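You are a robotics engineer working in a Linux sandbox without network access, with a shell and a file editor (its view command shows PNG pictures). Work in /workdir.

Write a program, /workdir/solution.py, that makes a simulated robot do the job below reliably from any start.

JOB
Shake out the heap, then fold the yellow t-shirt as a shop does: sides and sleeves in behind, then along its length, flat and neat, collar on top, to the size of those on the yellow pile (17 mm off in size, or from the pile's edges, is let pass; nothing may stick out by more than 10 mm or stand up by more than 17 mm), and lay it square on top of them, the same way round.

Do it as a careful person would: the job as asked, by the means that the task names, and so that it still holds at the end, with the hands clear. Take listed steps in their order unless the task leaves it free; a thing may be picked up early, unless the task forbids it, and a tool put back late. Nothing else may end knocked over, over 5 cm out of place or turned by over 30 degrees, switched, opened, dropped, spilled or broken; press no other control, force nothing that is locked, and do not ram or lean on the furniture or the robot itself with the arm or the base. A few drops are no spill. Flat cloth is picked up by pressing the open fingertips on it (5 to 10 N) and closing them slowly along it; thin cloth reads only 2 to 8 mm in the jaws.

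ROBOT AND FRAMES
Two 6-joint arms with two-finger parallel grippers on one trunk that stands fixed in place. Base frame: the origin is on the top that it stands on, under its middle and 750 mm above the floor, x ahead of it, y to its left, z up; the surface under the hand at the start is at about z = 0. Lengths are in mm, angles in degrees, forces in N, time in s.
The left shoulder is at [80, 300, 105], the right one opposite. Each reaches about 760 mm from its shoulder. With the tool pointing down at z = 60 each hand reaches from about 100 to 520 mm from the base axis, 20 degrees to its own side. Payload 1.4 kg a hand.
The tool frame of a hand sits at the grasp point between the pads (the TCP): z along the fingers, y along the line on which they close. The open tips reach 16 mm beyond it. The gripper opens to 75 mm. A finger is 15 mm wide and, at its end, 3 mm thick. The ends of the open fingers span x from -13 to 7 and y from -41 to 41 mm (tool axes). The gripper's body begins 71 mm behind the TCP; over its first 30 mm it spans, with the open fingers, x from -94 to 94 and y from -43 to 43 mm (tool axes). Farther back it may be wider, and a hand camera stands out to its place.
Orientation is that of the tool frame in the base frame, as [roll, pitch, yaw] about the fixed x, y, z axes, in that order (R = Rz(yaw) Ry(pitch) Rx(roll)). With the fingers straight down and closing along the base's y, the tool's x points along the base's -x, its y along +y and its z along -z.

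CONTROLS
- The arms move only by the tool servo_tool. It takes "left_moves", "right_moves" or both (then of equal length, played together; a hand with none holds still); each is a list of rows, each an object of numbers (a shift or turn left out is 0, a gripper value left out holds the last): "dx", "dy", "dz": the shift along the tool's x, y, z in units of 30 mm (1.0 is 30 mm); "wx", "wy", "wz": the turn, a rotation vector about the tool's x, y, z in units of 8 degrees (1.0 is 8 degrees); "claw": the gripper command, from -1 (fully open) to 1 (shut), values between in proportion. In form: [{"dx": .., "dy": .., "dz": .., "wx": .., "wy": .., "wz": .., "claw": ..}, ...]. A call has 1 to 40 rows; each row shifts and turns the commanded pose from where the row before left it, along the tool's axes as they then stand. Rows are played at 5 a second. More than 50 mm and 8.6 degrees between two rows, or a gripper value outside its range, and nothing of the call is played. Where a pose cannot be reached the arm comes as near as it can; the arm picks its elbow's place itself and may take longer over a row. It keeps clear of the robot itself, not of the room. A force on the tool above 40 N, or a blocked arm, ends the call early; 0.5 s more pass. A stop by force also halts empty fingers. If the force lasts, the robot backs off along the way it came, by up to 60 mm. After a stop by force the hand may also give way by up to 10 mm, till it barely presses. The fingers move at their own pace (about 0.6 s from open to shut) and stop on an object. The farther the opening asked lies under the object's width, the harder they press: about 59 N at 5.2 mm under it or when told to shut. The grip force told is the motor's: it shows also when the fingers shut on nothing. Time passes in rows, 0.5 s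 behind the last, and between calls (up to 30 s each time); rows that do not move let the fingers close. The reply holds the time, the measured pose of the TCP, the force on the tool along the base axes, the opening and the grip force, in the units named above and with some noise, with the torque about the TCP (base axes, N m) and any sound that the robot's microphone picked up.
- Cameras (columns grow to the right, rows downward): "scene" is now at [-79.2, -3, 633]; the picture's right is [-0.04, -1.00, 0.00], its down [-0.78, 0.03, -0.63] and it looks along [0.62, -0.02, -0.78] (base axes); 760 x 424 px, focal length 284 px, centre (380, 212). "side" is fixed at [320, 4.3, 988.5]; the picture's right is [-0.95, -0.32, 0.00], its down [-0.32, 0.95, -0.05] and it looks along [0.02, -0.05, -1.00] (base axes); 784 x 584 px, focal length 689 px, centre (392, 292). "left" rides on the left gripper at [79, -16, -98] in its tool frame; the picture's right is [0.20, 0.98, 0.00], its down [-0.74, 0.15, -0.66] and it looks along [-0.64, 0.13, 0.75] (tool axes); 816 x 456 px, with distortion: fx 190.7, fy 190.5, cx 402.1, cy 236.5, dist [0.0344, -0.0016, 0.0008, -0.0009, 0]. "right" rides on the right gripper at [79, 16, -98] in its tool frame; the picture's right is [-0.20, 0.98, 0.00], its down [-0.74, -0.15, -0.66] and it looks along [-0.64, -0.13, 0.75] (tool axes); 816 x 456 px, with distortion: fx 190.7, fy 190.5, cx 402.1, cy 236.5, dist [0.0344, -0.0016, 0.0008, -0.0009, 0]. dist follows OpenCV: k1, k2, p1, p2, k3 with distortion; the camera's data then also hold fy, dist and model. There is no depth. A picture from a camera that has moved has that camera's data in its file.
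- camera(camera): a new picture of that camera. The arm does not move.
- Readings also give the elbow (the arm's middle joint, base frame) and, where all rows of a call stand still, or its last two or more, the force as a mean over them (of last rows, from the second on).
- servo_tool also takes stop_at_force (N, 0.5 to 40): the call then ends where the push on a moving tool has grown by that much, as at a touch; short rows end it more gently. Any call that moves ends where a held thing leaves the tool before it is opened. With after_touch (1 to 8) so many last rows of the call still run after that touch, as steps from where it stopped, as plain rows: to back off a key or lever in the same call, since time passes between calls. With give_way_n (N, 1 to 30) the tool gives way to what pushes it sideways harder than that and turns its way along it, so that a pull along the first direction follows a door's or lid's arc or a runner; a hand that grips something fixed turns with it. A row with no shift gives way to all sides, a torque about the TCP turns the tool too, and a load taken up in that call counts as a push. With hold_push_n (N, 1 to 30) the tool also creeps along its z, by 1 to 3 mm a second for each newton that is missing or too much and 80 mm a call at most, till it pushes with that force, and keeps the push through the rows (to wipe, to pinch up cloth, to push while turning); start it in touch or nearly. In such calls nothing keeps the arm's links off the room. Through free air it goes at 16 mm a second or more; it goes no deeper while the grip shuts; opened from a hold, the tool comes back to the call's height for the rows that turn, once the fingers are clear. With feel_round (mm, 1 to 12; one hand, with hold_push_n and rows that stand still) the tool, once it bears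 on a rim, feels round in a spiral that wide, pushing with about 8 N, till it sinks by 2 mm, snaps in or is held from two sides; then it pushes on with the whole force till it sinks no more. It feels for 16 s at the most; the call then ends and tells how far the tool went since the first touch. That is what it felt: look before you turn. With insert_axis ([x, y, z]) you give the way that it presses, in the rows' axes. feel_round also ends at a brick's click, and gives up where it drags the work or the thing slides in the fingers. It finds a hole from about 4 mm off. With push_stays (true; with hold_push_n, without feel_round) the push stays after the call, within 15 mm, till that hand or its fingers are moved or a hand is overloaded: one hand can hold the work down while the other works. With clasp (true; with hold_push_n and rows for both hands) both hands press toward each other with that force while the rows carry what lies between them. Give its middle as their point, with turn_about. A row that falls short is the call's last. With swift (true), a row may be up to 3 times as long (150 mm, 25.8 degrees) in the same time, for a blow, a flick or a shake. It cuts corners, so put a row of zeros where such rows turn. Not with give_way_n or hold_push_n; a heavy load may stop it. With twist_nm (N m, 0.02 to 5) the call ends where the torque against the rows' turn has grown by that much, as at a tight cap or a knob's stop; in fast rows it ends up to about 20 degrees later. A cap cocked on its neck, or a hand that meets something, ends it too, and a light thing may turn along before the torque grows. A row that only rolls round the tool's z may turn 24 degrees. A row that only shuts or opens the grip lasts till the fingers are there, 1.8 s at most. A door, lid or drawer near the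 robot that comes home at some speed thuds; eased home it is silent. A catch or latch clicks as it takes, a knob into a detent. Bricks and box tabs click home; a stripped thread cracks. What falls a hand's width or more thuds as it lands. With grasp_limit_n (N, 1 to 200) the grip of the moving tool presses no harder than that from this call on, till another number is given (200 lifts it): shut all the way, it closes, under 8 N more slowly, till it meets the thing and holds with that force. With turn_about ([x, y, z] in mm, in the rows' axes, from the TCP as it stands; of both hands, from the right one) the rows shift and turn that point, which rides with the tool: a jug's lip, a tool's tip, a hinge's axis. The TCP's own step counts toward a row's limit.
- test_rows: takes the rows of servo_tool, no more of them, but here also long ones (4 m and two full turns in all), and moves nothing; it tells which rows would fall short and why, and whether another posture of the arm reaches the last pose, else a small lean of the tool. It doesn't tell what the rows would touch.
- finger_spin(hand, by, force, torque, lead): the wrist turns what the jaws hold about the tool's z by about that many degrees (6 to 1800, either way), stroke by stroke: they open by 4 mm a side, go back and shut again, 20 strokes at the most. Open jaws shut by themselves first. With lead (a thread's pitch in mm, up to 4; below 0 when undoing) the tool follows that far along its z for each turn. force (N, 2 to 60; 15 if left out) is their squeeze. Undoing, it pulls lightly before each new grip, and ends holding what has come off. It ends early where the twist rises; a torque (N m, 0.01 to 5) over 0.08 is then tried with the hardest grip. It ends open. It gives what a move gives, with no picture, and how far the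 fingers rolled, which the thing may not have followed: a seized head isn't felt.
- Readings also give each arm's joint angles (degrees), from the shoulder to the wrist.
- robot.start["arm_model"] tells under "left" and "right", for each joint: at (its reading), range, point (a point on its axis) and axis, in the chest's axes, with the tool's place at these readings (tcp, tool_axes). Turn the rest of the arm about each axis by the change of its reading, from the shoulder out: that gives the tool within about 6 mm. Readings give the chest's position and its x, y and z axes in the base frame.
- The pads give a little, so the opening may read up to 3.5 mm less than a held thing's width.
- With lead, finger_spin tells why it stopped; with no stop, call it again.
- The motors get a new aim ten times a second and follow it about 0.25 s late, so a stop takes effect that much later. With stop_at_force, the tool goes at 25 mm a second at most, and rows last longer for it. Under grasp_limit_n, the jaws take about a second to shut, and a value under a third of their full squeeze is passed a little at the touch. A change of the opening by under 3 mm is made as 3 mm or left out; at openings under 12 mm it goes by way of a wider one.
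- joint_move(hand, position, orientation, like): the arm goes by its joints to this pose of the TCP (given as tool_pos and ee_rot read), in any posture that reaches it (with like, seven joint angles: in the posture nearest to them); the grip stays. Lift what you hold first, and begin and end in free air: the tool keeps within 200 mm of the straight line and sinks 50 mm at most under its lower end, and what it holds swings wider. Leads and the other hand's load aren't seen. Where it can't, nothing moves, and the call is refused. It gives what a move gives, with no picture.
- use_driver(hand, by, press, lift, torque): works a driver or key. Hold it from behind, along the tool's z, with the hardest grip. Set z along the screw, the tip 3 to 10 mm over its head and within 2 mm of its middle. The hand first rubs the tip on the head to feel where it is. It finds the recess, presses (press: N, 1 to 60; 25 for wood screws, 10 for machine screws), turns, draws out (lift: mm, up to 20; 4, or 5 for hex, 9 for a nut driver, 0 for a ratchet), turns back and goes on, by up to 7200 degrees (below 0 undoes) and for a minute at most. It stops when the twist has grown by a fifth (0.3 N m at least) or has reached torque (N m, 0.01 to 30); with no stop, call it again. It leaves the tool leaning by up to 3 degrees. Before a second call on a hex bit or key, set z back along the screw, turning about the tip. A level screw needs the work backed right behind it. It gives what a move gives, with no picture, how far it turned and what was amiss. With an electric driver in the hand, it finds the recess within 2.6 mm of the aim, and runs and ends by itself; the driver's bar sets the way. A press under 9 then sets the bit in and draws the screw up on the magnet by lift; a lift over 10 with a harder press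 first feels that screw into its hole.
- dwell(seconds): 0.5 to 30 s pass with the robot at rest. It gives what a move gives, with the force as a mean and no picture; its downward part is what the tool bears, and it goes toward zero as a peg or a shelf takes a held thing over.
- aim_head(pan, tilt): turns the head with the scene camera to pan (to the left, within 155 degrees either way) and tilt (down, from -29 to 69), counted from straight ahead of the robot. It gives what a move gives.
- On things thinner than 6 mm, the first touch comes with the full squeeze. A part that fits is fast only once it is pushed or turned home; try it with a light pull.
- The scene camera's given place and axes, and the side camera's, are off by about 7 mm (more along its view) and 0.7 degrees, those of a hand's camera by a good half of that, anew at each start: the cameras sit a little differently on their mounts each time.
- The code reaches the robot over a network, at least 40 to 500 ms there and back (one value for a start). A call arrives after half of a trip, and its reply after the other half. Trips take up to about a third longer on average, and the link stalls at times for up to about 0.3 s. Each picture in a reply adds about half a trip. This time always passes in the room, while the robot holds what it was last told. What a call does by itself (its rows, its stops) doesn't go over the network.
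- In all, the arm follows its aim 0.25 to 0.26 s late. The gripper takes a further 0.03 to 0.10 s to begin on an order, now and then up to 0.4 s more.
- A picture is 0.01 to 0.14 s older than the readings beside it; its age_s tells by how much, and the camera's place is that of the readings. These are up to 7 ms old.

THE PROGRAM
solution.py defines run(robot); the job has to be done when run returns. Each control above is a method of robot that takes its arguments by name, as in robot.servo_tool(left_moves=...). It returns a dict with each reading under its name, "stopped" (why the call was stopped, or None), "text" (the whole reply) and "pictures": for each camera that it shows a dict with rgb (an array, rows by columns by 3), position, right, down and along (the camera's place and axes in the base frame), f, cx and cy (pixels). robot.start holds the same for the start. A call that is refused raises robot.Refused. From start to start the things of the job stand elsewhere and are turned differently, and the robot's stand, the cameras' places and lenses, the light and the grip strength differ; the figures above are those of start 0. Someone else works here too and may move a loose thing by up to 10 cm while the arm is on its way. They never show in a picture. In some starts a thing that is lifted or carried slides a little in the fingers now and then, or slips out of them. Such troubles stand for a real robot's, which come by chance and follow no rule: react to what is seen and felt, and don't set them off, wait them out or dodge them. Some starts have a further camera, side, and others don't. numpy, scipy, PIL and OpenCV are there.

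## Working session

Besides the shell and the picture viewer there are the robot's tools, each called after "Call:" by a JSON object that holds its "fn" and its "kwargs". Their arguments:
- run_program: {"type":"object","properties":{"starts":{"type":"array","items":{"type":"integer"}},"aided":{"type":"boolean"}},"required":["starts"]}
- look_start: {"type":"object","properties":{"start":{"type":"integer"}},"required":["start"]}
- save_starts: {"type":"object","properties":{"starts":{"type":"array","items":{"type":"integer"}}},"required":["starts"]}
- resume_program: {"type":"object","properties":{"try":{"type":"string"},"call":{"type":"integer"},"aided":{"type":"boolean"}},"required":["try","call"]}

Start 0 reads:
t: 0.0
left_tool_pos: [396.4, 297.0, 113.1]
left_ee_rot: [-179.9, -1.5, -180.0]
left_wrist_force: [0.3, -0.1, 0.2]
left_torque: [0.02, 0.01, 0.01]
left_finger_gap: 75.0
left_grip_force: 0.0
left_joint angles: [0.4, 25.7, 0.0, 75.9, 79.8, 89.9, 0.4]
left_elbow: [195.0, 299.1, 343.0]
right_tool_pos: [398.3, -297.0, 119.5]
right_ee_rot: [179.8, -1.6, -179.9]
right_wrist_force: [0.0, 0.7, -0.2]
right_torque: [0.01, -0.01, 0.03]
right_finger_gap: 75.0
right_grip_force: 0.2
right_joint angles: [0.4, 26.4, 0.0, 73.4, 81.8, 89.8, 0.3]
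right_elbow: [196.9, -298.9, 340.9]
chest position: [-0.1, 0.1, 105.0]
chest axes: [[1.0, 0.0, 0.0], [0.0, 1.0, 0.0], [0.0, 0.0, 1.0]]
head pan, tilt: [-2.1, 51.3]
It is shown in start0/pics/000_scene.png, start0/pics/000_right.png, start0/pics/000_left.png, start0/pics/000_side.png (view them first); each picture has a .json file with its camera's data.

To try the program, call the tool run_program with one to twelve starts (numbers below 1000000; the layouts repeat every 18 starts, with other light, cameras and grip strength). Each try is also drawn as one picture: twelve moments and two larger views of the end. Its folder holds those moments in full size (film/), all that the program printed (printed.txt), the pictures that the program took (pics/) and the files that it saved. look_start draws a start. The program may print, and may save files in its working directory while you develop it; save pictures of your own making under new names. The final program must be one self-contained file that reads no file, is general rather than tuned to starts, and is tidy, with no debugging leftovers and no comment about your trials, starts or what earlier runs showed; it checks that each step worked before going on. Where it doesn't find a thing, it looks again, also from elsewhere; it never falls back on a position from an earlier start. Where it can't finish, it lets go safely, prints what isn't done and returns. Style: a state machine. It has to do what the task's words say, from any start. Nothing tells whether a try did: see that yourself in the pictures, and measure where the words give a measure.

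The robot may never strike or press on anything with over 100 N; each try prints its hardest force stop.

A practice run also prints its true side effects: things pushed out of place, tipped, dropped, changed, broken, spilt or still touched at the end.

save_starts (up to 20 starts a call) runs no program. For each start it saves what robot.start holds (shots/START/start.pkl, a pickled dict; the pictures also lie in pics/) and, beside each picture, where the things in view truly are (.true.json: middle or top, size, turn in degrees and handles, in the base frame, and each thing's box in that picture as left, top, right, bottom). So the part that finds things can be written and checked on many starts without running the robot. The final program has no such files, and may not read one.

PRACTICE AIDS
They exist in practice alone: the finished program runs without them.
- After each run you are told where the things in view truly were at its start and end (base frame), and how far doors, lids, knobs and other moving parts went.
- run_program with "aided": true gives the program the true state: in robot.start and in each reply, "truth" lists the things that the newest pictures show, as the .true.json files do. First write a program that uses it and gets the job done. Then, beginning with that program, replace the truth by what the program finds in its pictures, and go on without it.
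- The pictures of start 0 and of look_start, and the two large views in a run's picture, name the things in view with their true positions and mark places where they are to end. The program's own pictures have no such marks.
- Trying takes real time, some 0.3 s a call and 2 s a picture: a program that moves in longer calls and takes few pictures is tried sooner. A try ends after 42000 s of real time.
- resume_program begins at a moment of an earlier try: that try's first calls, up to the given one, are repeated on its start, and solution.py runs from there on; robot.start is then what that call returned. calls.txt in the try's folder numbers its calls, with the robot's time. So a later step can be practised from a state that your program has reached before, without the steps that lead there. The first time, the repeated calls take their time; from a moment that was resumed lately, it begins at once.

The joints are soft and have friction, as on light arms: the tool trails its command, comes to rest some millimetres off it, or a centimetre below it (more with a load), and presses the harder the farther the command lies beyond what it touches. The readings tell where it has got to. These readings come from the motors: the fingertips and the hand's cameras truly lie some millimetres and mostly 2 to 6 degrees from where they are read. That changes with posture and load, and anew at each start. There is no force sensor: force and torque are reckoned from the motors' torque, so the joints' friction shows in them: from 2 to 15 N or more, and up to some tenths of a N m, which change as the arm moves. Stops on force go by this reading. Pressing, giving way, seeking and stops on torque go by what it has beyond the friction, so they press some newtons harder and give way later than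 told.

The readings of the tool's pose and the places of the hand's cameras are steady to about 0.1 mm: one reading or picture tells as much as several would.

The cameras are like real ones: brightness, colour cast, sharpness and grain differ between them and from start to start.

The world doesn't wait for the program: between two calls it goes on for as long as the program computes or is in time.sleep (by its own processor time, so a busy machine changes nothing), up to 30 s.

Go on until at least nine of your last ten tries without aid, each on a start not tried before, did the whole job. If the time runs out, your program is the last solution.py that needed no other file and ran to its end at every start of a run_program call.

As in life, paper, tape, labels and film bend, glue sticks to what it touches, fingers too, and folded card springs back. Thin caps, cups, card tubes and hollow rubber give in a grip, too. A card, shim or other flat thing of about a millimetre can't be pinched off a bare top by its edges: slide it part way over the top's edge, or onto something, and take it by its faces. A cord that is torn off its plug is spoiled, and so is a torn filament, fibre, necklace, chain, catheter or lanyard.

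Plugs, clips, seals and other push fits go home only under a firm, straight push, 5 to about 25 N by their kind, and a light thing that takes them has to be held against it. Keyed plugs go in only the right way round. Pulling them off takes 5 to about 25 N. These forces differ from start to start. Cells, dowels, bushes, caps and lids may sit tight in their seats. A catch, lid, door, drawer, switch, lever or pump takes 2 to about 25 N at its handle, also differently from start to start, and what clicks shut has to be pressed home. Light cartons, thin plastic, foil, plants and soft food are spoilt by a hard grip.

```bash
cd /workdir; ls -laR . | head -50; cat start0/pics/*.json; nproc; free -g; python3 -c "import cv2, scipy, numpy; print(cv2.__version__, scipy.__version__, numpy.__version__)"; pip list 2>/dev/null
```

```text
.:
total 16
drwxr-xr-x  4 agent agent 4096 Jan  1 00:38 .
drwxr-xr-x 22 root  root  4096 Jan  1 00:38 ..
drwxr-xr-x  2 agent agent 4096 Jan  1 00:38 pics
drwxr-xr-x  3 agent agent 4096 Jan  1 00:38 start0

./pics:
total 8
drwxr-xr-x 2 agent agent 4096 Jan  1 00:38 .
drwxr-xr-x 4 agent agent 4096 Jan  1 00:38 ..

./start0:
total 12
drwxr-xr-x 3 agent agent 4096 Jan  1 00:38 .
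drwxr-xr-x 4 agent agent 4096 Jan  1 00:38 ..
drwxr-xr-x 2 agent agent 4096 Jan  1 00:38 pics

./start0/pics:
total 1944
drwxr-xr-x 2 agent agent   4096 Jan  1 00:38 .
drwxr-xr-x 3 agent agent   4096 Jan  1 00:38 ..
-rw-r--r-- 1 agent agent    274 Jan  1  1970 000_left.json
-rw-r--r-- 1 agent agent 498623 Jan  1  1970 000_left.png
-rw-r--r-- 1 agent agent    277 Jan  1  1970 000_right.json
-rw-r--r-- 1 agent agent 420285 Jan  1  1970 000_right.png
-rw-r--r-- 1 agent agent    194 Jan  1  1970 000_scene.json
-rw-r--r-- 1 agent agent 425063 Jan  1  1970 000_scene.png
-rw-r--r-- 1 agent agent    192 Jan  1  1970 000_side.json
-rw-r--r-- 1 agent agent 616824 Jan  1  1970 000_side.png
{"position": [319.5, 280.7, 212.6], "right": [-0.2036, 0.9791, 0.0028], "down": [0.7548, 0.1551, 0.6373], "along": [0.6235, 0.1318, -0.7706], "f": 190.7, "cx": 402.1, "cy": 236.5, "fy": 190.5, "dist": [0.0344, -0.0016, 0.0008, -0.0009, 0], "model": "radial", "age_s": 0.045}{"position": [322.6, -280.8, 220.4], "right": [0.2012, 0.9796, -0.0015], "down": [0.7566, -0.1544, 0.6353], "along": [0.6222, -0.1289, -0.7722], "f": 190.7, "cx": 402.1, "cy": 236.5, "fy": 190.5, "dist": [0.0344, -0.0016, 0.0008, -0.0009, 0], "model": "radial", "age_s": 0.031}{"position": [-79.2, -3.0, 633.0], "right": [-0.0372, -0.9993, 0.0], "down": [-0.7798, 0.029, -0.6253], "along": [0.6249, -0.0233, -0.7804], "f": 284.3, "cx": 380.0, "cy": 212.0, "age_s": 0.028}{"position": [320.0, 4.3, 988.5], "right": [-0.9481, -0.3179, 0.0], "down": [-0.3175, 0.947, -0.0486], "along": [0.0154, -0.046, -0.9988], "f": 688.9, "cx": 392.0, "cy": 292.0, "age_s": 0.045}2
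               total        used        free      shared  buff/cache   available
Mem:               3           0           3           0           0           3
Swap:              0           0           0
4.12.0 1.16.1 2.3.5
```

View /workdir/start0/pics/000_scene.png

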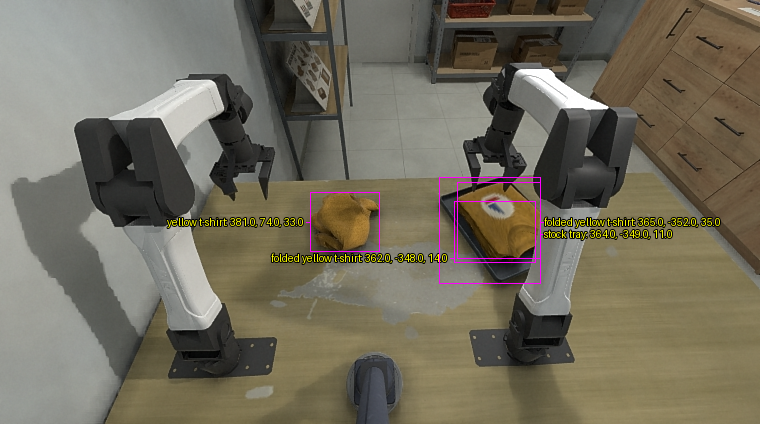

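View /workdir/start0/pics/000_side.png

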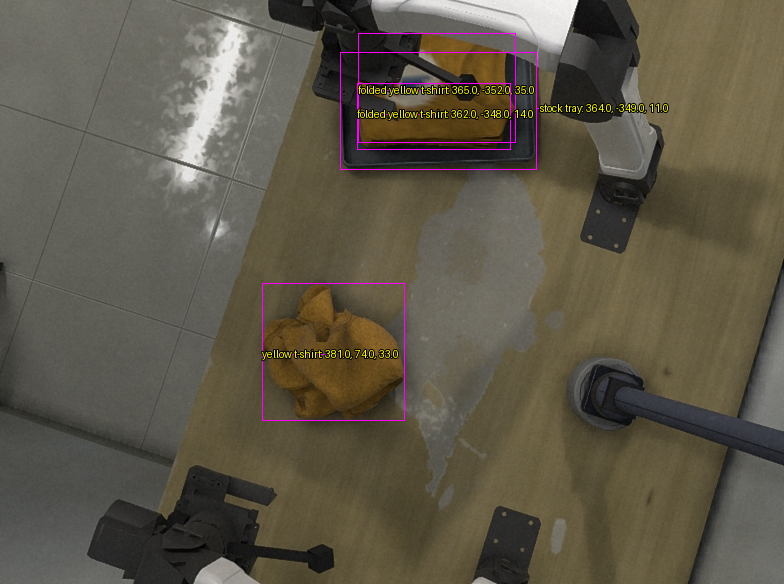

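View /workdir/start0/pics/000_left.png

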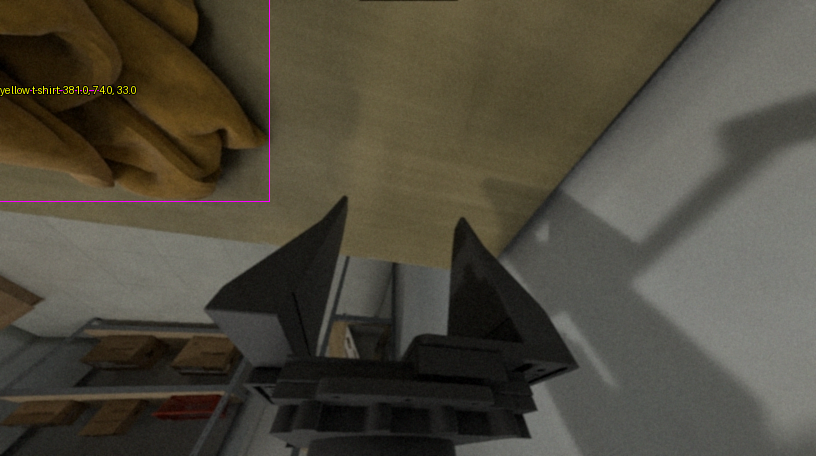

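View /workdir/start0/pics/000_right.png

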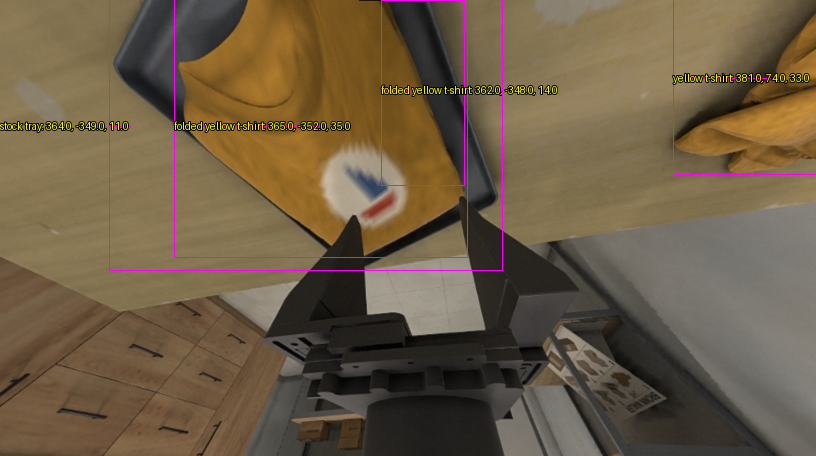

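Call:
{"fn": "save_starts", "kwargs": {"starts": [0,1,2,3,4,5,6,7,8,9,10,11,12,13,14,15,16,17]}}

```text
shots/0: start.pkl, pics/000_scene.true.json, pics/000_right.true.json, pics/000_left.true.json, pics/000_side.true.json
shots/1: start.pkl, pics/000_scene.true.json, pics/000_right.true.json, pics/000_left.true.json, pics/000_side.true.json
shots/2: start.pkl, pics/000_scene.true.json, pics/000_right.true.json, pics/000_left.true.json, pics/000_side.true.json
shots/3: start.pkl, pics/000_scene.true.json, pics/000_right.true.json, pics/000_left.true.json, pics/000_side.true.json
shots/4: start.pkl, pics/000_scene.true.json, pics/000_right.true.json, pics/000_left.true.json, pics/000_side.true.json
shots/5: start.pkl, pics/000_scene.true.json, pics/000_right.true.json, pics/000_left.true.json, pics/000_side.true.json
shots/6: start.pkl, pics/000_scene.true.json, pics/000_right.true.json, pics/000_left.true.json, pics/000_side.true.json
shots/7: start.pkl, pics/000_scene.true.json, pics/000_right.true.json, pics/000_left.true.json, pics/000_side.true.json
shots/8: start.pkl, pics/000_scene.true.json, pics/000_right.true.json, pics/000_left.true.json, pics/000_side.true.json
shots/9: start.pkl, pics/000_scene.true.json, pics/000_right.true.json, pics/000_left.true.json, pics/000_side.true.json
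shots/10: start.pkl, pics/000_scene.true.json, pics/000_right.true.json, pics/000_left.true.json, pics/000_side.true.json
shots/11: start.pkl, pics/000_scene.true.json, pics/000_right.true.json, pics/000_left.true.json, pics/000_side.true.json
shots/12: start.pkl, pics/000_scene.true.json, pics/000_right.true.json, pics/000_left.true.json, pics/000_side.true.json
shots/13: start.pkl, pics/000_scene.true.json, pics/000_right.true.json, pics/000_left.true.json, pics/000_side.true.json
shots/14: start.pkl, pics/000_scene.true.json, pics/000_right.true.json, pics/000_left.true.json, pics/000_side.true.json
shots/15: start.pkl, pics/000_scene.true.json, pics/000_right.true.json, pics/000_left.true.json, pics/000_side.true.json
shots/16: start.pkl, pics/000_scene.true.json, pics/000_right.true.json, pics/000_left.true.json, pics/000_side.true.json
shots/17: start.pkl, pics/000_scene.true.json, pics/000_right.true.json, pics/000_left.true.json, pics/000_side.true.json
```

```bash
cd /workdir; ls -R shots/0; cat shots/0/pics/*scene.true.json; echo; python3 -c "
import pickle,json
for s in range(18):
    d=pickle.load(open(f'shots/{s}/start.pkl','rb'))
    if s==0:
        for k,v in d.items():
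            if k!='pictures': print(k,v)
        print({k:(v if k!='rgb' else v.shape) for k,v in d['pictures']['left'].items()})
    print(s, list(d['pictures']), d['pictures']['scene']['position'], d['pictures']['scene']['f'], d['pictures']['scene']['rgb'].shape, d.get('head pan, tilt'))
    t=json.load(open(f'shots/{s}/pics/000_scene.true.json'))
    for x in (t if isinstance(t,list) else t.get('things',t)): print('   ',x)
"
```

```text
shots/0:
pics
start.pkl

shots/0/pics:
000_left.json
000_left.png
000_left.true.json
000_right.json
000_right.png
000_right.true.json
000_scene.json
000_scene.png
000_scene.true.json
000_side.json
000_side.png
000_side.true.json
{"time_s": 0.0, "things": [{"name": "yellow t-shirt", "centre": [381.0, 74.0, 33.0], "corners": [[281.0, 60.0, 38.0], [436.0, -22.0, 3.0], [488.0, 85.0, 2.0], [403.0, 170.0, 3.0]], "top_z": 106.0, "own_corners": [[393.0, 96.0, 1.0], [394.0, 44.0, 2.0], [430.0, -3.0, 1.0], [323.0, 112.0, 1.0]], "lies_open": 0.18, "neck": [388.0, 49.0, 69.0], "box": [310, 192, 379, 251]}, {"name": "folded yellow t-shirt", "centre": [365.0, -352.0, 35.0], "size": [189.0, 229.0, 21.0], "yaw": 111.0, "tilt": 0, "foot_top_z": [25.0, 46.0], "box": [457, 182, 540, 258]}, {"name": "folded yellow t-shirt", "centre": [362.0, -348.0, 14.0], "size": [189.0, 229.0, 21.0], "yaw": 109.0, "tilt": 0, "foot_top_z": [2.0, 26.0], "box": [454, 201, 535, 262]}, {"name": "stock tray", "centre": [364.0, -349.0, 11.0], "size": [230.0, 280.0, 22.0], "yaw": 110.0, "tilt": 0, "foot_top_z": [0.0, 22.0], "box": [439, 177, 540, 283]}]}
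stopped None
text t: 0.0
left_tool_pos: [396.4, 297.0, 113.1]
left_ee_rot: [-179.9, -1.5, -180.0]
left_wrist_force: [0.3, -0.1, 0.2]
left_torque: [0.02, 0.01, 0.01]
left_finger_gap: 75.0
left_grip_force: 0.0
left_joint angles: [0.4, 25.7, 0.0, 75.9, 79.8, 89.9, 0.4]
left_elbow: [195.0, 299.1, 343.0]
right_tool_pos: [398.3, -297.0, 119.5]
right_ee_rot: [179.8, -1.6, -179.9]
right_wrist_force: [0.0, 0.7, -0.2]
right_torque: [0.01, -0.01, 0.03]
right_finger_gap: 75.0
right_grip_force: 0.2
right_joint angles: [0.4, 26.4, 0.0, 73.4, 81.8, 89.8, 0.3]
right_elbow: [196.9, -298.9, 340.9]
chest position: [-0.1, 0.1, 105.0]
chest axes: [[1.0, 0.0, 0.0], [0.0, 1.0, 0.0], [0.0, 0.0, 1.0]]
head pan, tilt: [-2.1, 51.3]
t 0.0
left_tool_pos [396.4, 297.0, 113.1]
left_ee_rot [-179.9, -1.5, -180.0]
left_wrist_force [0.3, -0.1, 0.2]
left_torque [0.02, 0.01, 0.01]
left_finger_gap 75.0
left_grip_force 0.0
left_joint angles [0.4, 25.7, 0.0, 75.9, 79.8, 89.9, 0.4]
left_elbow [195.0, 299.1, 343.0]
right_tool_pos [398.3, -297.0, 119.5]
right_ee_rot [179.8, -1.6, -179.9]
right_wrist_force [0.0, 0.7, -0.2]
right_torque [0.01, -0.01, 0.03]
right_finger_gap 75.0
right_grip_force 0.2
right_joint angles [0.4, 26.4, 0.0, 73.4, 81.8, 89.8, 0.3]
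right_elbow [196.9, -298.9, 340.9]
chest position [-0.1, 0.1, 105.0]
chest axes [[1.0, 0.0, 0.0], [0.0, 1.0, 0.0], [0.0, 0.0, 1.0]]
head pan, tilt [-2.1, 51.3]
arm_model {'left': {'at': [0.36, 25.75, 0.0, 75.92, 79.83, 89.85, 0.37], 'range': [[-148.0, 173.0], [-88.0, 118.0], [0.0, 0.0], [2.0, 175.0], [-88.0, 88.0], [2.0, 178.0], [-118.0, 118.0]], 'point': [[60.0, 300.0, -40.9], [80.0, 299.8, 0.0], [80.0, 299.8, 0.0], [194.7, 299.1, 237.8], [446.7, 297.5, 247.1], [484.3, 297.3, 172.1], [443.9, 297.5, 137.8]], 'axis': [[0.0, 0.0, -1.0], [0.0064, 1.0, 0.0], [0.0, 0.0, 0.0], [0.0064, 1.0, 0.0], [0.0064, 1.0, 0.0], [0.9996, -0.0063, -0.026], [0.026, 0.0024, 0.9997]], 'slides': [False, False, False, False, False, False, False], 'tcp': [396.5, 297.1, 8.0], 'tool_axes': [[-0.9997, -0.0002, 0.026], [-0.0002, 1.0, -0.0024], [-0.026, -0.0024, -0.9997]]}, 'right': {'at': [0.36, 26.41, 0.0, 73.45, 81.76, 89.77, 0.29], 'range': [[-148.0, 173.0], [-88.0, 118.0], [0.0, 0.0], [2.0, 175.0], [-88.0, 88.0], [2.0, 178.0], [-118.0, 118.0]], 'point': [[60.0, -300.0, -40.9], [80.0, -299.8, 0.0], [80.0, -299.8, 0.0], [197.4, -299.1, 236.5], [449.1, -297.5, 253.7], [486.5, -297.3, 178.6], [446.0, -297.4, 144.4]], 'axis': [[0.0, 0.0, 1.0], [-0.0064, 1.0, 0.0], [0.0, 0.0, 0.0], [-0.0064, 1.0, 0.0], [-0.0064, 1.0, 0.0], [-0.9996, -0.0064, 0.0282], [-0.0282, 0.0039, -0.9996]], 'slides': [False, False, False, False, False, False, False], 'tcp': [398.3, -297.0, 14.7], 'tool_axes': [[-0.9996, -0.0013, 0.0282], [-0.0012, 1.0, 0.0039], [-0.0282, 0.0039, -0.9996]]}}
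{'position': array([319.5, 280.7, 212.6]), 'right': array([-0.2036,  0.9791,  0.0028]), 'down': array([0.7548, 0.1551, 0.6373]), 'along': array([ 0.6235,  0.1318, -0.7706]), 'f': 190.7, 'cx': 402.1, 'cy': 236.5, 'fy': 190.5, 'dist': array([ 0.0344, -0.0016,  0.0008, -0.0009,  0.    ]), 'model': 'radial', 'age_s': 0.045, 'rgb': (456, 816, 3)}
0 ['scene', 'right', 'left', 'side'] [-79.2  -3.  633. ] 284.3 (424, 760, 3) [-2.1, 51.3]
    {'name': 'yellow t-shirt', 'centre': [381.0, 74.0, 33.0], 'corners': [[281.0, 60.0, 38.0], [436.0, -22.0, 3.0], [488.0, 85.0, 2.0], [403.0, 170.0, 3.0]], 'top_z': 106.0, 'own_corners': [[393.0, 96.0, 1.0], [394.0, 44.0, 2.0], [430.0, -3.0, 1.0], [323.0, 112.0, 1.0]], 'lies_open': 0.18, 'neck': [388.0, 49.0, 69.0], 'box': [310, 192, 379, 251]}
    {'name': 'folded yellow t-shirt', 'centre': [365.0, -352.0, 35.0], 'size': [189.0, 229.0, 21.0], 'yaw': 111.0, 'tilt': 0, 'foot_top_z': [25.0, 46.0], 'box': [457, 182, 540, 258]}
    {'name': 'folded yellow t-shirt', 'centre': [362.0, -348.0, 14.0], 'size': [189.0, 229.0, 21.0], 'yaw': 109.0, 'tilt': 0, 'foot_top_z': [2.0, 26.0], 'box': [454, 201, 535, 262]}
    {'name': 'stock tray', 'centre': [364.0, -349.0, 11.0], 'size': [230.0, 280.0, 22.0], 'yaw': 110.0, 'tilt': 0, 'foot_top_z': [0.0, 22.0], 'box': [439, 177, 540, 283]}
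1 ['scene', 'right', 'left', 'side'] [-83.4  -6.4 628. ] 253.1 (424, 760, 3) [-4.8, 55.0]
    {'name': 'yellow t-shirt', 'centre': [381.0, -38.0, 33.0], 'corners': [[280.0, -26.0, 38.0], [409.0, -145.0, 4.0], [486.0, -55.0, 2.0], [427.0, 49.0, 3.0]], 'top_z': 106.0, 'own_corners': [[398.0, -19.0, 1.0], [385.0, -70.0, 2.0], [409.0, -125.0, 1.0], [335.0, 14.0, 1.0]], 'lies_open': 0.18, 'neck': [381.0, -64.0, 69.0], 'box': [350, 179, 410, 230]}
    {'name': 'folded yellow t-shirt', 'centre': [323.0, -430.0, 35.0], 'size': [189.0, 229.0, 21.0], 'yaw': 84.0, 'tilt': 0, 'foot_top_z': [25.0, 46.0], 'box': [475, 180, 551, 240]}
    {'name': 'folded yellow t-shirt', 'centre': [323.0, -419.0, 14.0], 'size': [189.0, 229.0, 21.0], 'yaw': 82.0, 'tilt': 0, 'foot_top_z': [2.0, 26.0], 'box': [472, 184, 543, 242]}
    {'name': 'stock tray', 'centre': [323.0, -427.0, 11.0], 'size': [230.0, 280.0, 22.0], 'yaw': 83.0, 'tilt': 0, 'foot_top_z': [0.0, 22.0], 'box': [461, 176, 562, 256]}
2 ['scene', 'right', 'left', 'side'] [-71.5   0.  644.7] 277.3 (424, 760, 3) [0.0, 43.4]
    {'name': 'yellow t-shirt', 'centre': [352.0, 95.0, 33.0], 'corners': [[251.0, 85.0, 38.0], [403.0, -3.0, 4.0], [459.0, 102.0, 2.0], [378.0, 190.0, 3.0]], 'top_z': 106.0, 'own_corners': [[365.0, 117.0, 1.0], [364.0, 65.0, 2.0], [399.0, 17.0, 1.0], [296.0, 136.0, 1.0]], 'lies_open': 0.18, 'neck': [359.0, 70.0, 69.0], 'box': [312, 243, 382, 306]}
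    {'name': 'folded yellow t-shirt', 'centre': [308.0, -399.0, 35.0], 'size': [189.0, 229.0, 21.0], 'yaw': 72.0, 'tilt': 0, 'foot_top_z': [25.0, 46.0], 'box': [499, 245, 549, 320]}
    {'name': 'folded yellow t-shirt', 'centre': [310.0, -394.0, 14.0], 'size': [189.0, 229.0, 21.0], 'yaw': 70.0, 'tilt': 0, 'foot_top_z': [2.0, 26.0], 'box': [494, 249, 541, 324]}
    {'name': 'stock tray', 'centre': [309.0, -396.0, 11.0], 'size': [230.0, 280.0, 22.0], 'yaw': 71.0, 'tilt': 0, 'foot_top_z': [0.0, 22.0], 'box': [484, 237, 596, 358]}
3 ['scene', 'right', 'left', 'side'] [-115.4   58.5  624.3] 288.5 (424, 760, 3) [52.7, 57.8]
    {'name': 'yellow t-shirt', 'centre': [360.0, 333.0, 33.0], 'corners': [[260.0, 350.0, 38.0], [383.0, 225.0, 3.0], [465.0, 311.0, 2.0], [410.0, 418.0, 3.0]], 'top_z': 106.0, 'own_corners': [[378.0, 351.0, 1.0], [363.0, 301.0, 2.0], [384.0, 245.0, 1.0], [317.0, 387.0, 1.0]], 'lies_open': 0.18, 'neck': [359.0, 307.0, 69.0], 'box': [419, 141, 490, 199]}
    {'name': 'folded yellow t-shirt', 'centre': [322.0, 1.0, 35.0], 'size': [189.0, 229.0, 21.0], 'yaw': 86.0, 'tilt': 0, 'foot_top_z': [25.0, 46.0], 'box': [492, 222, 618, 335]}
    {'name': 'folded yellow t-shirt', 'centre': [322.0, 10.0, 14.0], 'size': [189.0, 229.0, 21.0], 'yaw': 84.0, 'tilt': 0, 'foot_top_z': [2.0, 26.0], 'box': [489, 230, 556, 333]}
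    {'name': 'stock tray', 'centre': [323.0, 4.0, 11.0], 'size': [230.0, 280.0, 22.0], 'yaw': 85.0, 'tilt': 0, 'foot_top_z': [0.0, 22.0], 'box': [466, 209, 635, 362]}
4 ['scene', 'right', 'left', 'side'] [-78.2   6.7 634.7] 291.6 (424, 760, 3) [4.7, 50.1]
    {'name': 'yellow t-shirt', 'centre': [324.0, 96.0, 33.0], 'corners': [[223.0, 102.0, 38.0], [359.0, -9.0, 3.0], [431.0, 86.0, 2.0], [365.0, 186.0, 3.0]], 'top_z': 106.0, 'own_corners': [[340.0, 116.0, 1.0], [331.0, 64.0, 2.0], [358.0, 11.0, 1.0], [275.0, 145.0, 1.0]], 'lies_open': 0.18, 'neck': [326.0, 70.0, 69.0], 'box': [324, 210, 400, 276]}
    {'name': 'folded yellow t-shirt', 'centre': [344.0, -266.0, 35.0], 'size': [189.0, 229.0, 21.0], 'yaw': 119.0, 'tilt': 0, 'foot_top_z': [25.0, 46.0], 'box': [452, 202, 558, 288]}
    {'name': 'folded yellow t-shirt', 'centre': [341.0, -258.0, 14.0], 'size': [189.0, 229.0, 21.0], 'yaw': 117.0, 'tilt': 0, 'foot_top_z': [2.0, 26.0], 'box': [449, 223, 547, 290]}
    {'name': 'stock tray', 'centre': [343.0, -263.0, 11.0], 'size': [230.0, 280.0, 22.0], 'yaw': 118.0, 'tilt': 0, 'foot_top_z': [0.0, 22.0], 'box': [434, 195, 572, 314]}
5 ['scene', 'right', 'left', 'side'] [-88.9  -3.7 621.9] 269.8 (424, 760, 3) [-3.0, 59.7]
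    {'name': 'yellow t-shirt', 'centre': [311.0, 181.0, 33.0], 'corners': [[218.0, 221.0, 38.0], [308.0, 70.0, 3.0], [408.0, 135.0, 2.0], [379.0, 252.0, 3.0]], 'top_z': 106.0, 'own_corners': [[332.0, 194.0, 1.0], [306.0, 149.0, 2.0], [314.0, 90.0, 1.0], [281.0, 243.0, 1.0]], 'lies_open': 0.18, 'neck': [304.0, 155.0, 69.0], 'box': [269, 171, 345, 234]}
    {'name': 'folded yellow t-shirt', 'centre': [294.0, -223.0, 35.0], 'size': [189.0, 229.0, 21.0], 'yaw': 99.0, 'tilt': 0, 'foot_top_z': [25.0, 46.0], 'box': [413, 162, 501, 239]}
    {'name': 'folded yellow t-shirt', 'centre': [290.0, -223.0, 14.0], 'size': [189.0, 229.0, 21.0], 'yaw': 98.0, 'tilt': 0, 'foot_top_z': [2.0, 26.0], 'box': [411, 176, 494, 241]}
    {'name': 'stock tray', 'centre': [293.0, -220.0, 11.0], 'size': [230.0, 280.0, 22.0], 'yaw': 99.0, 'tilt': 0, 'foot_top_z': [0.0, 22.0], 'box': [399, 156, 512, 259]}
6 ['scene', 'right', 'left', 'side'] [-84.6 -19.2 629.2] 281.2 (424, 760, 3) [-14.3, 54.0]
    {'name': 'yellow t-shirt', 'centre': [304.0, 33.0, 33.0], 'corners': [[213.0, 76.0, 39.0], [297.0, -78.0, 3.0], [399.0, -16.0, 2.0], [375.0, 101.0, 3.0]], 'top_z': 106.0, 'own_corners': [[326.0, 45.0, 1.0], [298.0, 1.0, 2.0], [304.0, -58.0, 1.0], [277.0, 96.0, 1.0]], 'lies_open': 0.18, 'neck': [296.0, 8.0, 69.0], 'box': [282, 211, 360, 277]}
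    {'name': 'folded yellow t-shirt', 'centre': [347.0, -409.0, 35.0], 'size': [189.0, 229.0, 21.0], 'yaw': 109.0, 'tilt': 0, 'foot_top_z': [25.0, 46.0], 'box': [423, 160, 477, 231]}
    {'name': 'folded yellow t-shirt', 'centre': [343.0, -406.0, 14.0], 'size': [189.0, 229.0, 21.0], 'yaw': 107.0, 'tilt': 0, 'foot_top_z': [2.0, 26.0], 'box': [421, 184, 475, 235]}
    {'name': 'stock tray', 'centre': [346.0, -406.0, 11.0], 'size': [230.0, 280.0, 22.0], 'yaw': 108.0, 'tilt': 0, 'foot_top_z': [0.0, 22.0], 'box': [408, 155, 531, 252]}
7 ['scene', 'right', 'left', 'side'] [-83.6  19.5 630.5] 350.4 (424, 760, 3) [14.3, 53.1]
    {'name': 'yellow t-shirt', 'centre': [318.0, -63.0, 33.0], 'corners': [[217.0, -63.0, 38.0], [358.0, -166.0, 3.0], [425.0, -68.0, 2.0], [353.0, 28.0, 3.0]], 'top_z': 106.0, 'own_corners': [[333.0, -43.0, 1.0], [326.0, -94.0, 2.0], [356.0, -146.0, 1.0], [266.0, -17.0, 1.0]], 'lies_open': 0.18, 'neck': [322.0, -90.0, 69.0], 'box': [429, 213, 524, 298]}
    {'name': 'folded yellow t-shirt', 'centre': [293.0, -483.0, 35.0], 'size': [189.0, 229.0, 21.0], 'yaw': 95.0, 'tilt': 0, 'foot_top_z': [25.0, 46.0], 'box': [645, 254, 760, 378]}
    {'name': 'folded yellow t-shirt', 'centre': [289.0, -481.0, 14.0], 'size': [189.0, 229.0, 21.0], 'yaw': 94.0, 'tilt': 0, 'foot_top_z': [2.0, 26.0], 'box': [638, 257, 760, 386]}
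    {'name': 'stock tray', 'centre': [293.0, -480.0, 11.0], 'size': [230.0, 280.0, 22.0], 'yaw': 94.0, 'tilt': 0, 'foot_top_z': [0.0, 22.0], 'box': [617, 242, 760, 409]}
8 ['scene', 'right', 'left', 'side'] [-74.   13.4 642.1] 301.1 (424, 760, 3) [8.9, 45.1]
    {'name': 'yellow t-shirt', 'centre': [366.0, -66.0, 33.0], 'corners': [[266.0, -78.0, 38.0], [419.0, -163.0, 3.0], [473.0, -57.0, 2.0], [390.0, 30.0, 3.0]], 'top_z': 106.0, 'own_corners': [[378.0, -44.0, 1.0], [378.0, -96.0, 2.0], [414.0, -143.0, 1.0], [309.0, -27.0, 1.0]], 'lies_open': 0.18, 'neck': [373.0, -91.0, 69.0], 'box': [403, 236, 480, 305]}
    {'name': 'folded yellow t-shirt', 'centre': [338.0, -446.0, 35.0], 'size': [189.0, 229.0, 21.0], 'yaw': 96.0, 'tilt': 0, 'foot_top_z': [25.0, 46.0], 'box': [560, 258, 685, 347]}
    {'name': 'folded yellow t-shirt', 'centre': [334.0, -445.0, 14.0], 'size': [189.0, 229.0, 21.0], 'yaw': 95.0, 'tilt': 0, 'foot_top_z': [2.0, 26.0], 'box': [555, 262, 605, 348]}
    {'name': 'stock tray', 'centre': [337.0, -443.0, 11.0], 'size': [230.0, 280.0, 22.0], 'yaw': 96.0, 'tilt': 0, 'foot_top_z': [0.0, 22.0], 'box': [539, 251, 707, 378]}
9 ['scene', 'right', 'left', 'side'] [-85.4 -22.4 629.3] 297.1 (424, 760, 3) [-16.7, 54.0]
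    {'name': 'yellow t-shirt', 'centre': [366.0, -91.0, 33.0], 'corners': [[268.0, -64.0, 38.0], [377.0, -202.0, 3.0], [468.0, -124.0, 2.0], [425.0, -13.0, 3.0]], 'top_z': 106.0, 'own_corners': [[386.0, -76.0, 1.0], [365.0, -124.0, 2.0], [380.0, -182.0, 1.0], [329.0, -33.0, 1.0]], 'lies_open': 0.18, 'neck': [362.0, -118.0, 69.0], 'box': [321, 180, 395, 243]}
    {'name': 'folded yellow t-shirt', 'centre': [294.0, -420.0, 35.0], 'size': [189.0, 229.0, 21.0], 'yaw': 78.0, 'tilt': 0, 'foot_top_z': [25.0, 46.0], 'box': [445, 168, 533, 238]}
    {'name': 'folded yellow t-shirt', 'centre': [295.0, -410.0, 14.0], 'size': [189.0, 229.0, 21.0], 'yaw': 76.0, 'tilt': 0, 'foot_top_z': [2.0, 26.0], 'box': [443, 176, 525, 241]}
    {'name': 'stock tray', 'centre': [294.0, -417.0, 11.0], 'size': [230.0, 280.0, 22.0], 'yaw': 77.0, 'tilt': 0, 'foot_top_z': [0.0, 22.0], 'box': [431, 164, 546, 256]}
10 ['scene', 'right', 'left', 'side'] [-104.7   49.4  624.9] 326.7 (424, 760, 3) [41.8, 57.2]
    {'name': 'yellow t-shirt', 'centre': [346.0, 422.0, 33.0], 'corners': [[251.0, 387.0, 38.0], [420.0, 339.0, 3.0], [448.0, 455.0, 2.0], [347.0, 520.0, 3.0]], 'top_z': 106.0, 'own_corners': [[352.0, 446.0, 1.0], [364.0, 396.0, 2.0], [410.0, 357.0, 1.0], [282.0, 447.0, 1.0]], 'lies_open': 0.18, 'neck': [358.0, 399.0, 69.0], 'box': [377, 121, 429, 178]}
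    {'name': 'folded yellow t-shirt', 'centre': [351.0, -31.0, 35.0], 'size': [189.0, 229.0, 21.0], 'yaw': 71.0, 'tilt': 0, 'foot_top_z': [25.0, 46.0], 'box': [493, 199, 626, 309]}
    {'name': 'folded yellow t-shirt', 'centre': [353.0, -27.0, 14.0], 'size': [189.0, 229.0, 21.0], 'yaw': 69.0, 'tilt': 0, 'foot_top_z': [2.0, 26.0], 'box': [490, 236, 558, 309]}
    {'name': 'stock tray', 'centre': [352.0, -28.0, 11.0], 'size': [230.0, 280.0, 22.0], 'yaw': 70.0, 'tilt': 0, 'foot_top_z': [0.0, 22.0], 'box': [466, 188, 645, 337]}
11 ['scene', 'right', 'left', 'side'] [-80.  -17.7 634.4] 303.3 (424, 760, 3) [-12.5, 50.3]
    {'name': 'yellow t-shirt', 'centre': [364.0, 56.0, 33.0], 'corners': [[264.0, 72.0, 38.0], [388.0, -52.0, 3.0], [469.0, 35.0, 2.0], [413.0, 141.0, 3.0]], 'top_z': 106.0, 'own_corners': [[382.0, 74.0, 1.0], [367.0, 24.0, 2.0], [389.0, -32.0, 1.0], [320.0, 110.0, 1.0]], 'lies_open': 0.18, 'neck': [364.0, 30.0, 69.0], 'box': [275, 209, 352, 277]}
    {'name': 'folded yellow t-shirt', 'centre': [317.0, -203.0, 35.0], 'size': [189.0, 229.0, 21.0], 'yaw': 65.0, 'tilt': 0, 'foot_top_z': [25.0, 46.0], 'box': [373, 198, 455, 279]}
    {'name': 'folded yellow t-shirt', 'centre': [320.0, -203.0, 14.0], 'size': [189.0, 229.0, 21.0], 'yaw': 64.0, 'tilt': 0, 'foot_top_z': [2.0, 26.0], 'box': [371, 226, 449, 282]}
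    {'name': 'stock tray', 'centre': [318.0, -201.0, 11.0], 'size': [230.0, 280.0, 22.0], 'yaw': 65.0, 'tilt': 0, 'foot_top_z': [0.0, 22.0], 'box': [357, 191, 465, 302]}
12 ['scene', 'right', 'left', 'side'] [-78.9  37.2 645.9] 348.9 (424, 760, 3) [24.6, 42.6]
    {'name': 'yellow t-shirt', 'centre': [409.0, 231.0, 33.0], 'corners': [[316.0, 192.0, 38.0], [487.0, 151.0, 4.0], [515.0, 258.0, 4.0], [407.0, 329.0, 3.0]], 'top_z': 103.0, 'own_corners': [[415.0, 255.0, 1.0], [429.0, 205.0, 2.0], [477.0, 169.0, 1.0], [344.0, 253.0, 1.0]], 'lies_open': 0.18, 'neck': [423.0, 208.0, 69.0], 'box': [355, 227, 435, 294]}
    {'name': 'folded yellow t-shirt', 'centre': [370.0, -207.0, 35.0], 'size': [189.0, 229.0, 21.0], 'yaw': 85.0, 'tilt': 0, 'foot_top_z': [25.0, 46.0], 'box': [540, 286, 662, 417]}
    {'name': 'folded yellow t-shirt', 'centre': [369.0, -198.0, 14.0], 'size': [189.0, 229.0, 21.0], 'yaw': 84.0, 'tilt': 0, 'foot_top_z': [2.0, 26.0], 'box': [534, 289, 644, 418]}
    {'name': 'stock tray', 'centre': [370.0, -204.0, 11.0], 'size': [230.0, 280.0, 22.0], 'yaw': 85.0, 'tilt': 0, 'foot_top_z': [0.0, 22.0], 'box': [516, 273, 670, 424]}
13 ['scene', 'right', 'left', 'side'] [-92.2 -20.2 621.6] 332.0 (424, 760, 3) [-16.5, 59.9]
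    {'name': 'yellow t-shirt', 'centre': [319.0, -73.0, 33.0], 'corners': [[219.0, -58.0, 38.0], [345.0, -181.0, 4.0], [424.0, -92.0, 2.0], [367.0, 13.0, 3.0]], 'top_z': 106.0, 'own_corners': [[336.0, -55.0, 1.0], [323.0, -105.0, 2.0], [345.0, -160.0, 1.0], [274.0, -20.0, 1.0]], 'lies_open': 0.18, 'neck': [319.0, -99.0, 69.0], 'box': [316, 154, 401, 229]}
    {'name': 'folded yellow t-shirt', 'centre': [309.0, -438.0, 35.0], 'size': [189.0, 229.0, 21.0], 'yaw': 102.0, 'tilt': 0, 'foot_top_z': [25.0, 46.0], 'box': [457, 114, 571, 194]}
    {'name': 'folded yellow t-shirt', 'centre': [305.0, -438.0, 14.0], 'size': [189.0, 229.0, 21.0], 'yaw': 100.0, 'tilt': 0, 'foot_top_z': [2.0, 26.0], 'box': [454, 138, 558, 204]}
    {'name': 'stock tray', 'centre': [308.0, -435.0, 11.0], 'size': [230.0, 280.0, 22.0], 'yaw': 101.0, 'tilt': 0, 'foot_top_z': [0.0, 22.0], 'box': [437, 109, 590, 214]}
14 ['scene', 'right', 'left', 'side'] [-93.6  18.1 620.4] 296.1 (424, 760, 3) [15.4, 60.9]
    {'name': 'yellow t-shirt', 'centre': [216.0, 92.0, 33.0], 'corners': [[152.0, 14.0, 38.0], [322.0, 58.0, 4.0], [288.0, 172.0, 2.0], [168.0, 178.0, 3.0]], 'top_z': 106.0, 'own_corners': [[210.0, 117.0, 1.0], [246.0, 79.0, 2.0], [305.0, 69.0, 1.0], [148.0, 82.0, 1.0]], 'lies_open': 0.18, 'neck': [239.0, 78.0, 69.0], 'box': [343, 186, 421, 259]}
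    {'name': 'folded yellow t-shirt', 'centre': [516.0, -195.0, 35.0], 'size': [189.0, 229.0, 21.0], 'yaw': 126.0, 'tilt': 0, 'foot_top_z': [25.0, 46.0], 'box': [471, 111, 564, 184]}
    {'name': 'folded yellow t-shirt', 'centre': [508.0, -186.0, 14.0], 'size': [189.0, 229.0, 21.0], 'yaw': 125.0, 'tilt': 0, 'foot_top_z': [2.0, 26.0], 'box': [468, 129, 557, 188]}
    {'name': 'stock tray', 'centre': [514.0, -193.0, 11.0], 'size': [230.0, 280.0, 22.0], 'yaw': 126.0, 'tilt': 0, 'foot_top_z': [0.0, 22.0], 'box': [454, 105, 586, 207]}
15 ['scene', 'right', 'left', 'side'] [-84.   36.5 637.8] 298.7 (424, 760, 3) [25.6, 48.0]
    {'name': 'yellow t-shirt', 'centre': [335.0, 71.0, 33.0], 'corners': [[240.0, 108.0, 38.0], [335.0, -40.0, 3.0], [433.0, 28.0, 2.0], [401.0, 143.0, 3.0]], 'top_z': 106.0, 'own_corners': [[356.0, 85.0, 1.0], [331.0, 39.0, 2.0], [340.0, -20.0, 1.0], [303.0, 132.0, 1.0]], 'lies_open': 0.18, 'neck': [328.0, 45.0, 69.0], 'box': [404, 233, 489, 301]}
    {'name': 'folded yellow t-shirt', 'centre': [286.0, -261.0, 35.0], 'size': [189.0, 229.0, 21.0], 'yaw': 74.0, 'tilt': 0, 'foot_top_z': [25.0, 46.0], 'box': [535, 283, 664, 423]}
    {'name': 'folded yellow t-shirt', 'centre': [287.0, -254.0, 14.0], 'size': [189.0, 229.0, 21.0], 'yaw': 72.0, 'tilt': 0, 'foot_top_z': [2.0, 26.0], 'box': [530, 285, 630, 421]}
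    {'name': 'stock tray', 'centre': [286.0, -258.0, 11.0], 'size': [230.0, 280.0, 22.0], 'yaw': 73.0, 'tilt': 0, 'foot_top_z': [0.0, 22.0], 'box': [509, 268, 678, 424]}
16 ['scene', 'right', 'left', 'side'] [-75.8   5.  638. ] 331.1 (424, 760, 3) [3.4, 47.9]
    {'name': 'yellow t-shirt', 'centre': [390.0, -102.0, 33.0], 'corners': [[290.0, -113.0, 38.0], [442.0, -200.0, 3.0], [497.0, -94.0, 2.0], [415.0, -7.0, 3.0]], 'top_z': 106.0, 'own_corners': [[402.0, -80.0, 1.0], [402.0, -132.0, 2.0], [437.0, -180.0, 1.0], [334.0, -62.0, 1.0]], 'lies_open': 0.18, 'neck': [397.0, -128.0, 69.0], 'box': [395, 207, 476, 276]}
    {'name': 'folded yellow t-shirt', 'centre': [321.0, -454.0, 35.0], 'size': [189.0, 229.0, 21.0], 'yaw': 114.0, 'tilt': 0, 'foot_top_z': [25.0, 46.0], 'box': [542, 223, 676, 310]}
    {'name': 'folded yellow t-shirt', 'centre': [318.0, -448.0, 14.0], 'size': [189.0, 229.0, 21.0], 'yaw': 112.0, 'tilt': 0, 'foot_top_z': [2.0, 26.0], 'box': [537, 243, 662, 311]}
    {'name': 'stock tray', 'centre': [320.0, -451.0, 11.0], 'size': [230.0, 280.0, 22.0], 'yaw': 113.0, 'tilt': 0, 'foot_top_z': [0.0, 22.0], 'box': [518, 214, 701, 345]}
17 ['scene', 'right', 'left', 'side'] [-84.3  -1.7 626.6] 295.5 (424, 760, 3) [-1.3, 56.0]
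    {'name': 'yellow t-shirt', 'centre': [327.0, 85.0, 33.0], 'corners': [[231.0, 116.0, 38.0], [334.0, -26.0, 3.0], [428.0, 48.0, 2.0], [389.0, 161.0, 3.0]], 'top_z': 106.0, 'own_corners': [[347.0, 100.0, 1.0], [326.0, 52.0, 2.0], [338.0, -6.0, 1.0], [292.0, 144.0, 1.0]], 'lies_open': 0.18, 'neck': [323.0, 59.0, 69.0], 'box': [306, 178, 387, 246]}
    {'name': 'folded yellow t-shirt', 'centre': [299.0, -328.0, 35.0], 'size': [189.0, 229.0, 21.0], 'yaw': 115.0, 'tilt': 0, 'foot_top_z': [25.0, 46.0], 'box': [461, 174, 554, 264]}
    {'name': 'folded yellow t-shirt', 'centre': [296.0, -321.0, 14.0], 'size': [189.0, 229.0, 21.0], 'yaw': 113.0, 'tilt': 0, 'foot_top_z': [2.0, 26.0], 'box': [458, 197, 528, 267]}
    {'name': 'stock tray', 'centre': [298.0, -325.0, 11.0], 'size': [230.0, 280.0, 22.0], 'yaw': 114.0, 'tilt': 0, 'foot_top_z': [0.0, 22.0], 'box': [442, 166, 593, 292]}
```

```bash
cd /workdir; mkdir -p v; cat > montage.py <<'EOF'
import sys, cv2, numpy as np
def montage(files, cols, w, out, labels=None):
    ims=[]
    for i,f in enumerate(files):
        im=cv2.imread(f) if isinstance(f,str) else f
        h=int(im.shape[0]*w/im.shape[1]); im=cv2.resize(im,(w,h),interpolation=cv2.INTER_AREA if w<im.shape[1] else cv2.INTER_CUBIC)
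        lab=labels[i] if labels else (f[-30:] if isinstance(f,str) else str(i))
        cv2.putText(im,str(lab),(4,14),0,0.45,(0,0,0),3);cv2.putText(im,str(lab),(4,14),0,0.45,(255,255,255),1)
        ims.append(im)
    H=max(i.shape[0] for i in ims)
    ims=[np.pad(i,((0,H-i.shape[0]),(0,0),(0,0))) for i in ims]
    while len(ims)%cols: ims.append(np.zeros_like(ims[0]))
    cv2.imwrite(out,np.vstack([np.hstack(ims[i:i+cols]) for i in range(0,len(ims),cols)]))
if __name__=='__main__':
    montage(sys.argv[4:],int(sys.argv[2]),int(sys.argv[3]),sys.argv[1])
EOF
python3 montage.py v/a.png 3 600 $(for i in 0 1 2 3 4 5 6 7 8; do echo shots/$i/pics/000_scene.png; done)
python3 montage.py v/b.png 3 600 $(for i in 9 10 11 12 13 14 15 16 17; do echo shots/$i/pics/000_scene.png; done)
python3 montage.py v/c.png 6 330 $(for i in $(seq 0 17); do echo shots/$i/pics/000_side.png; done)
```

```text
(no output)
```

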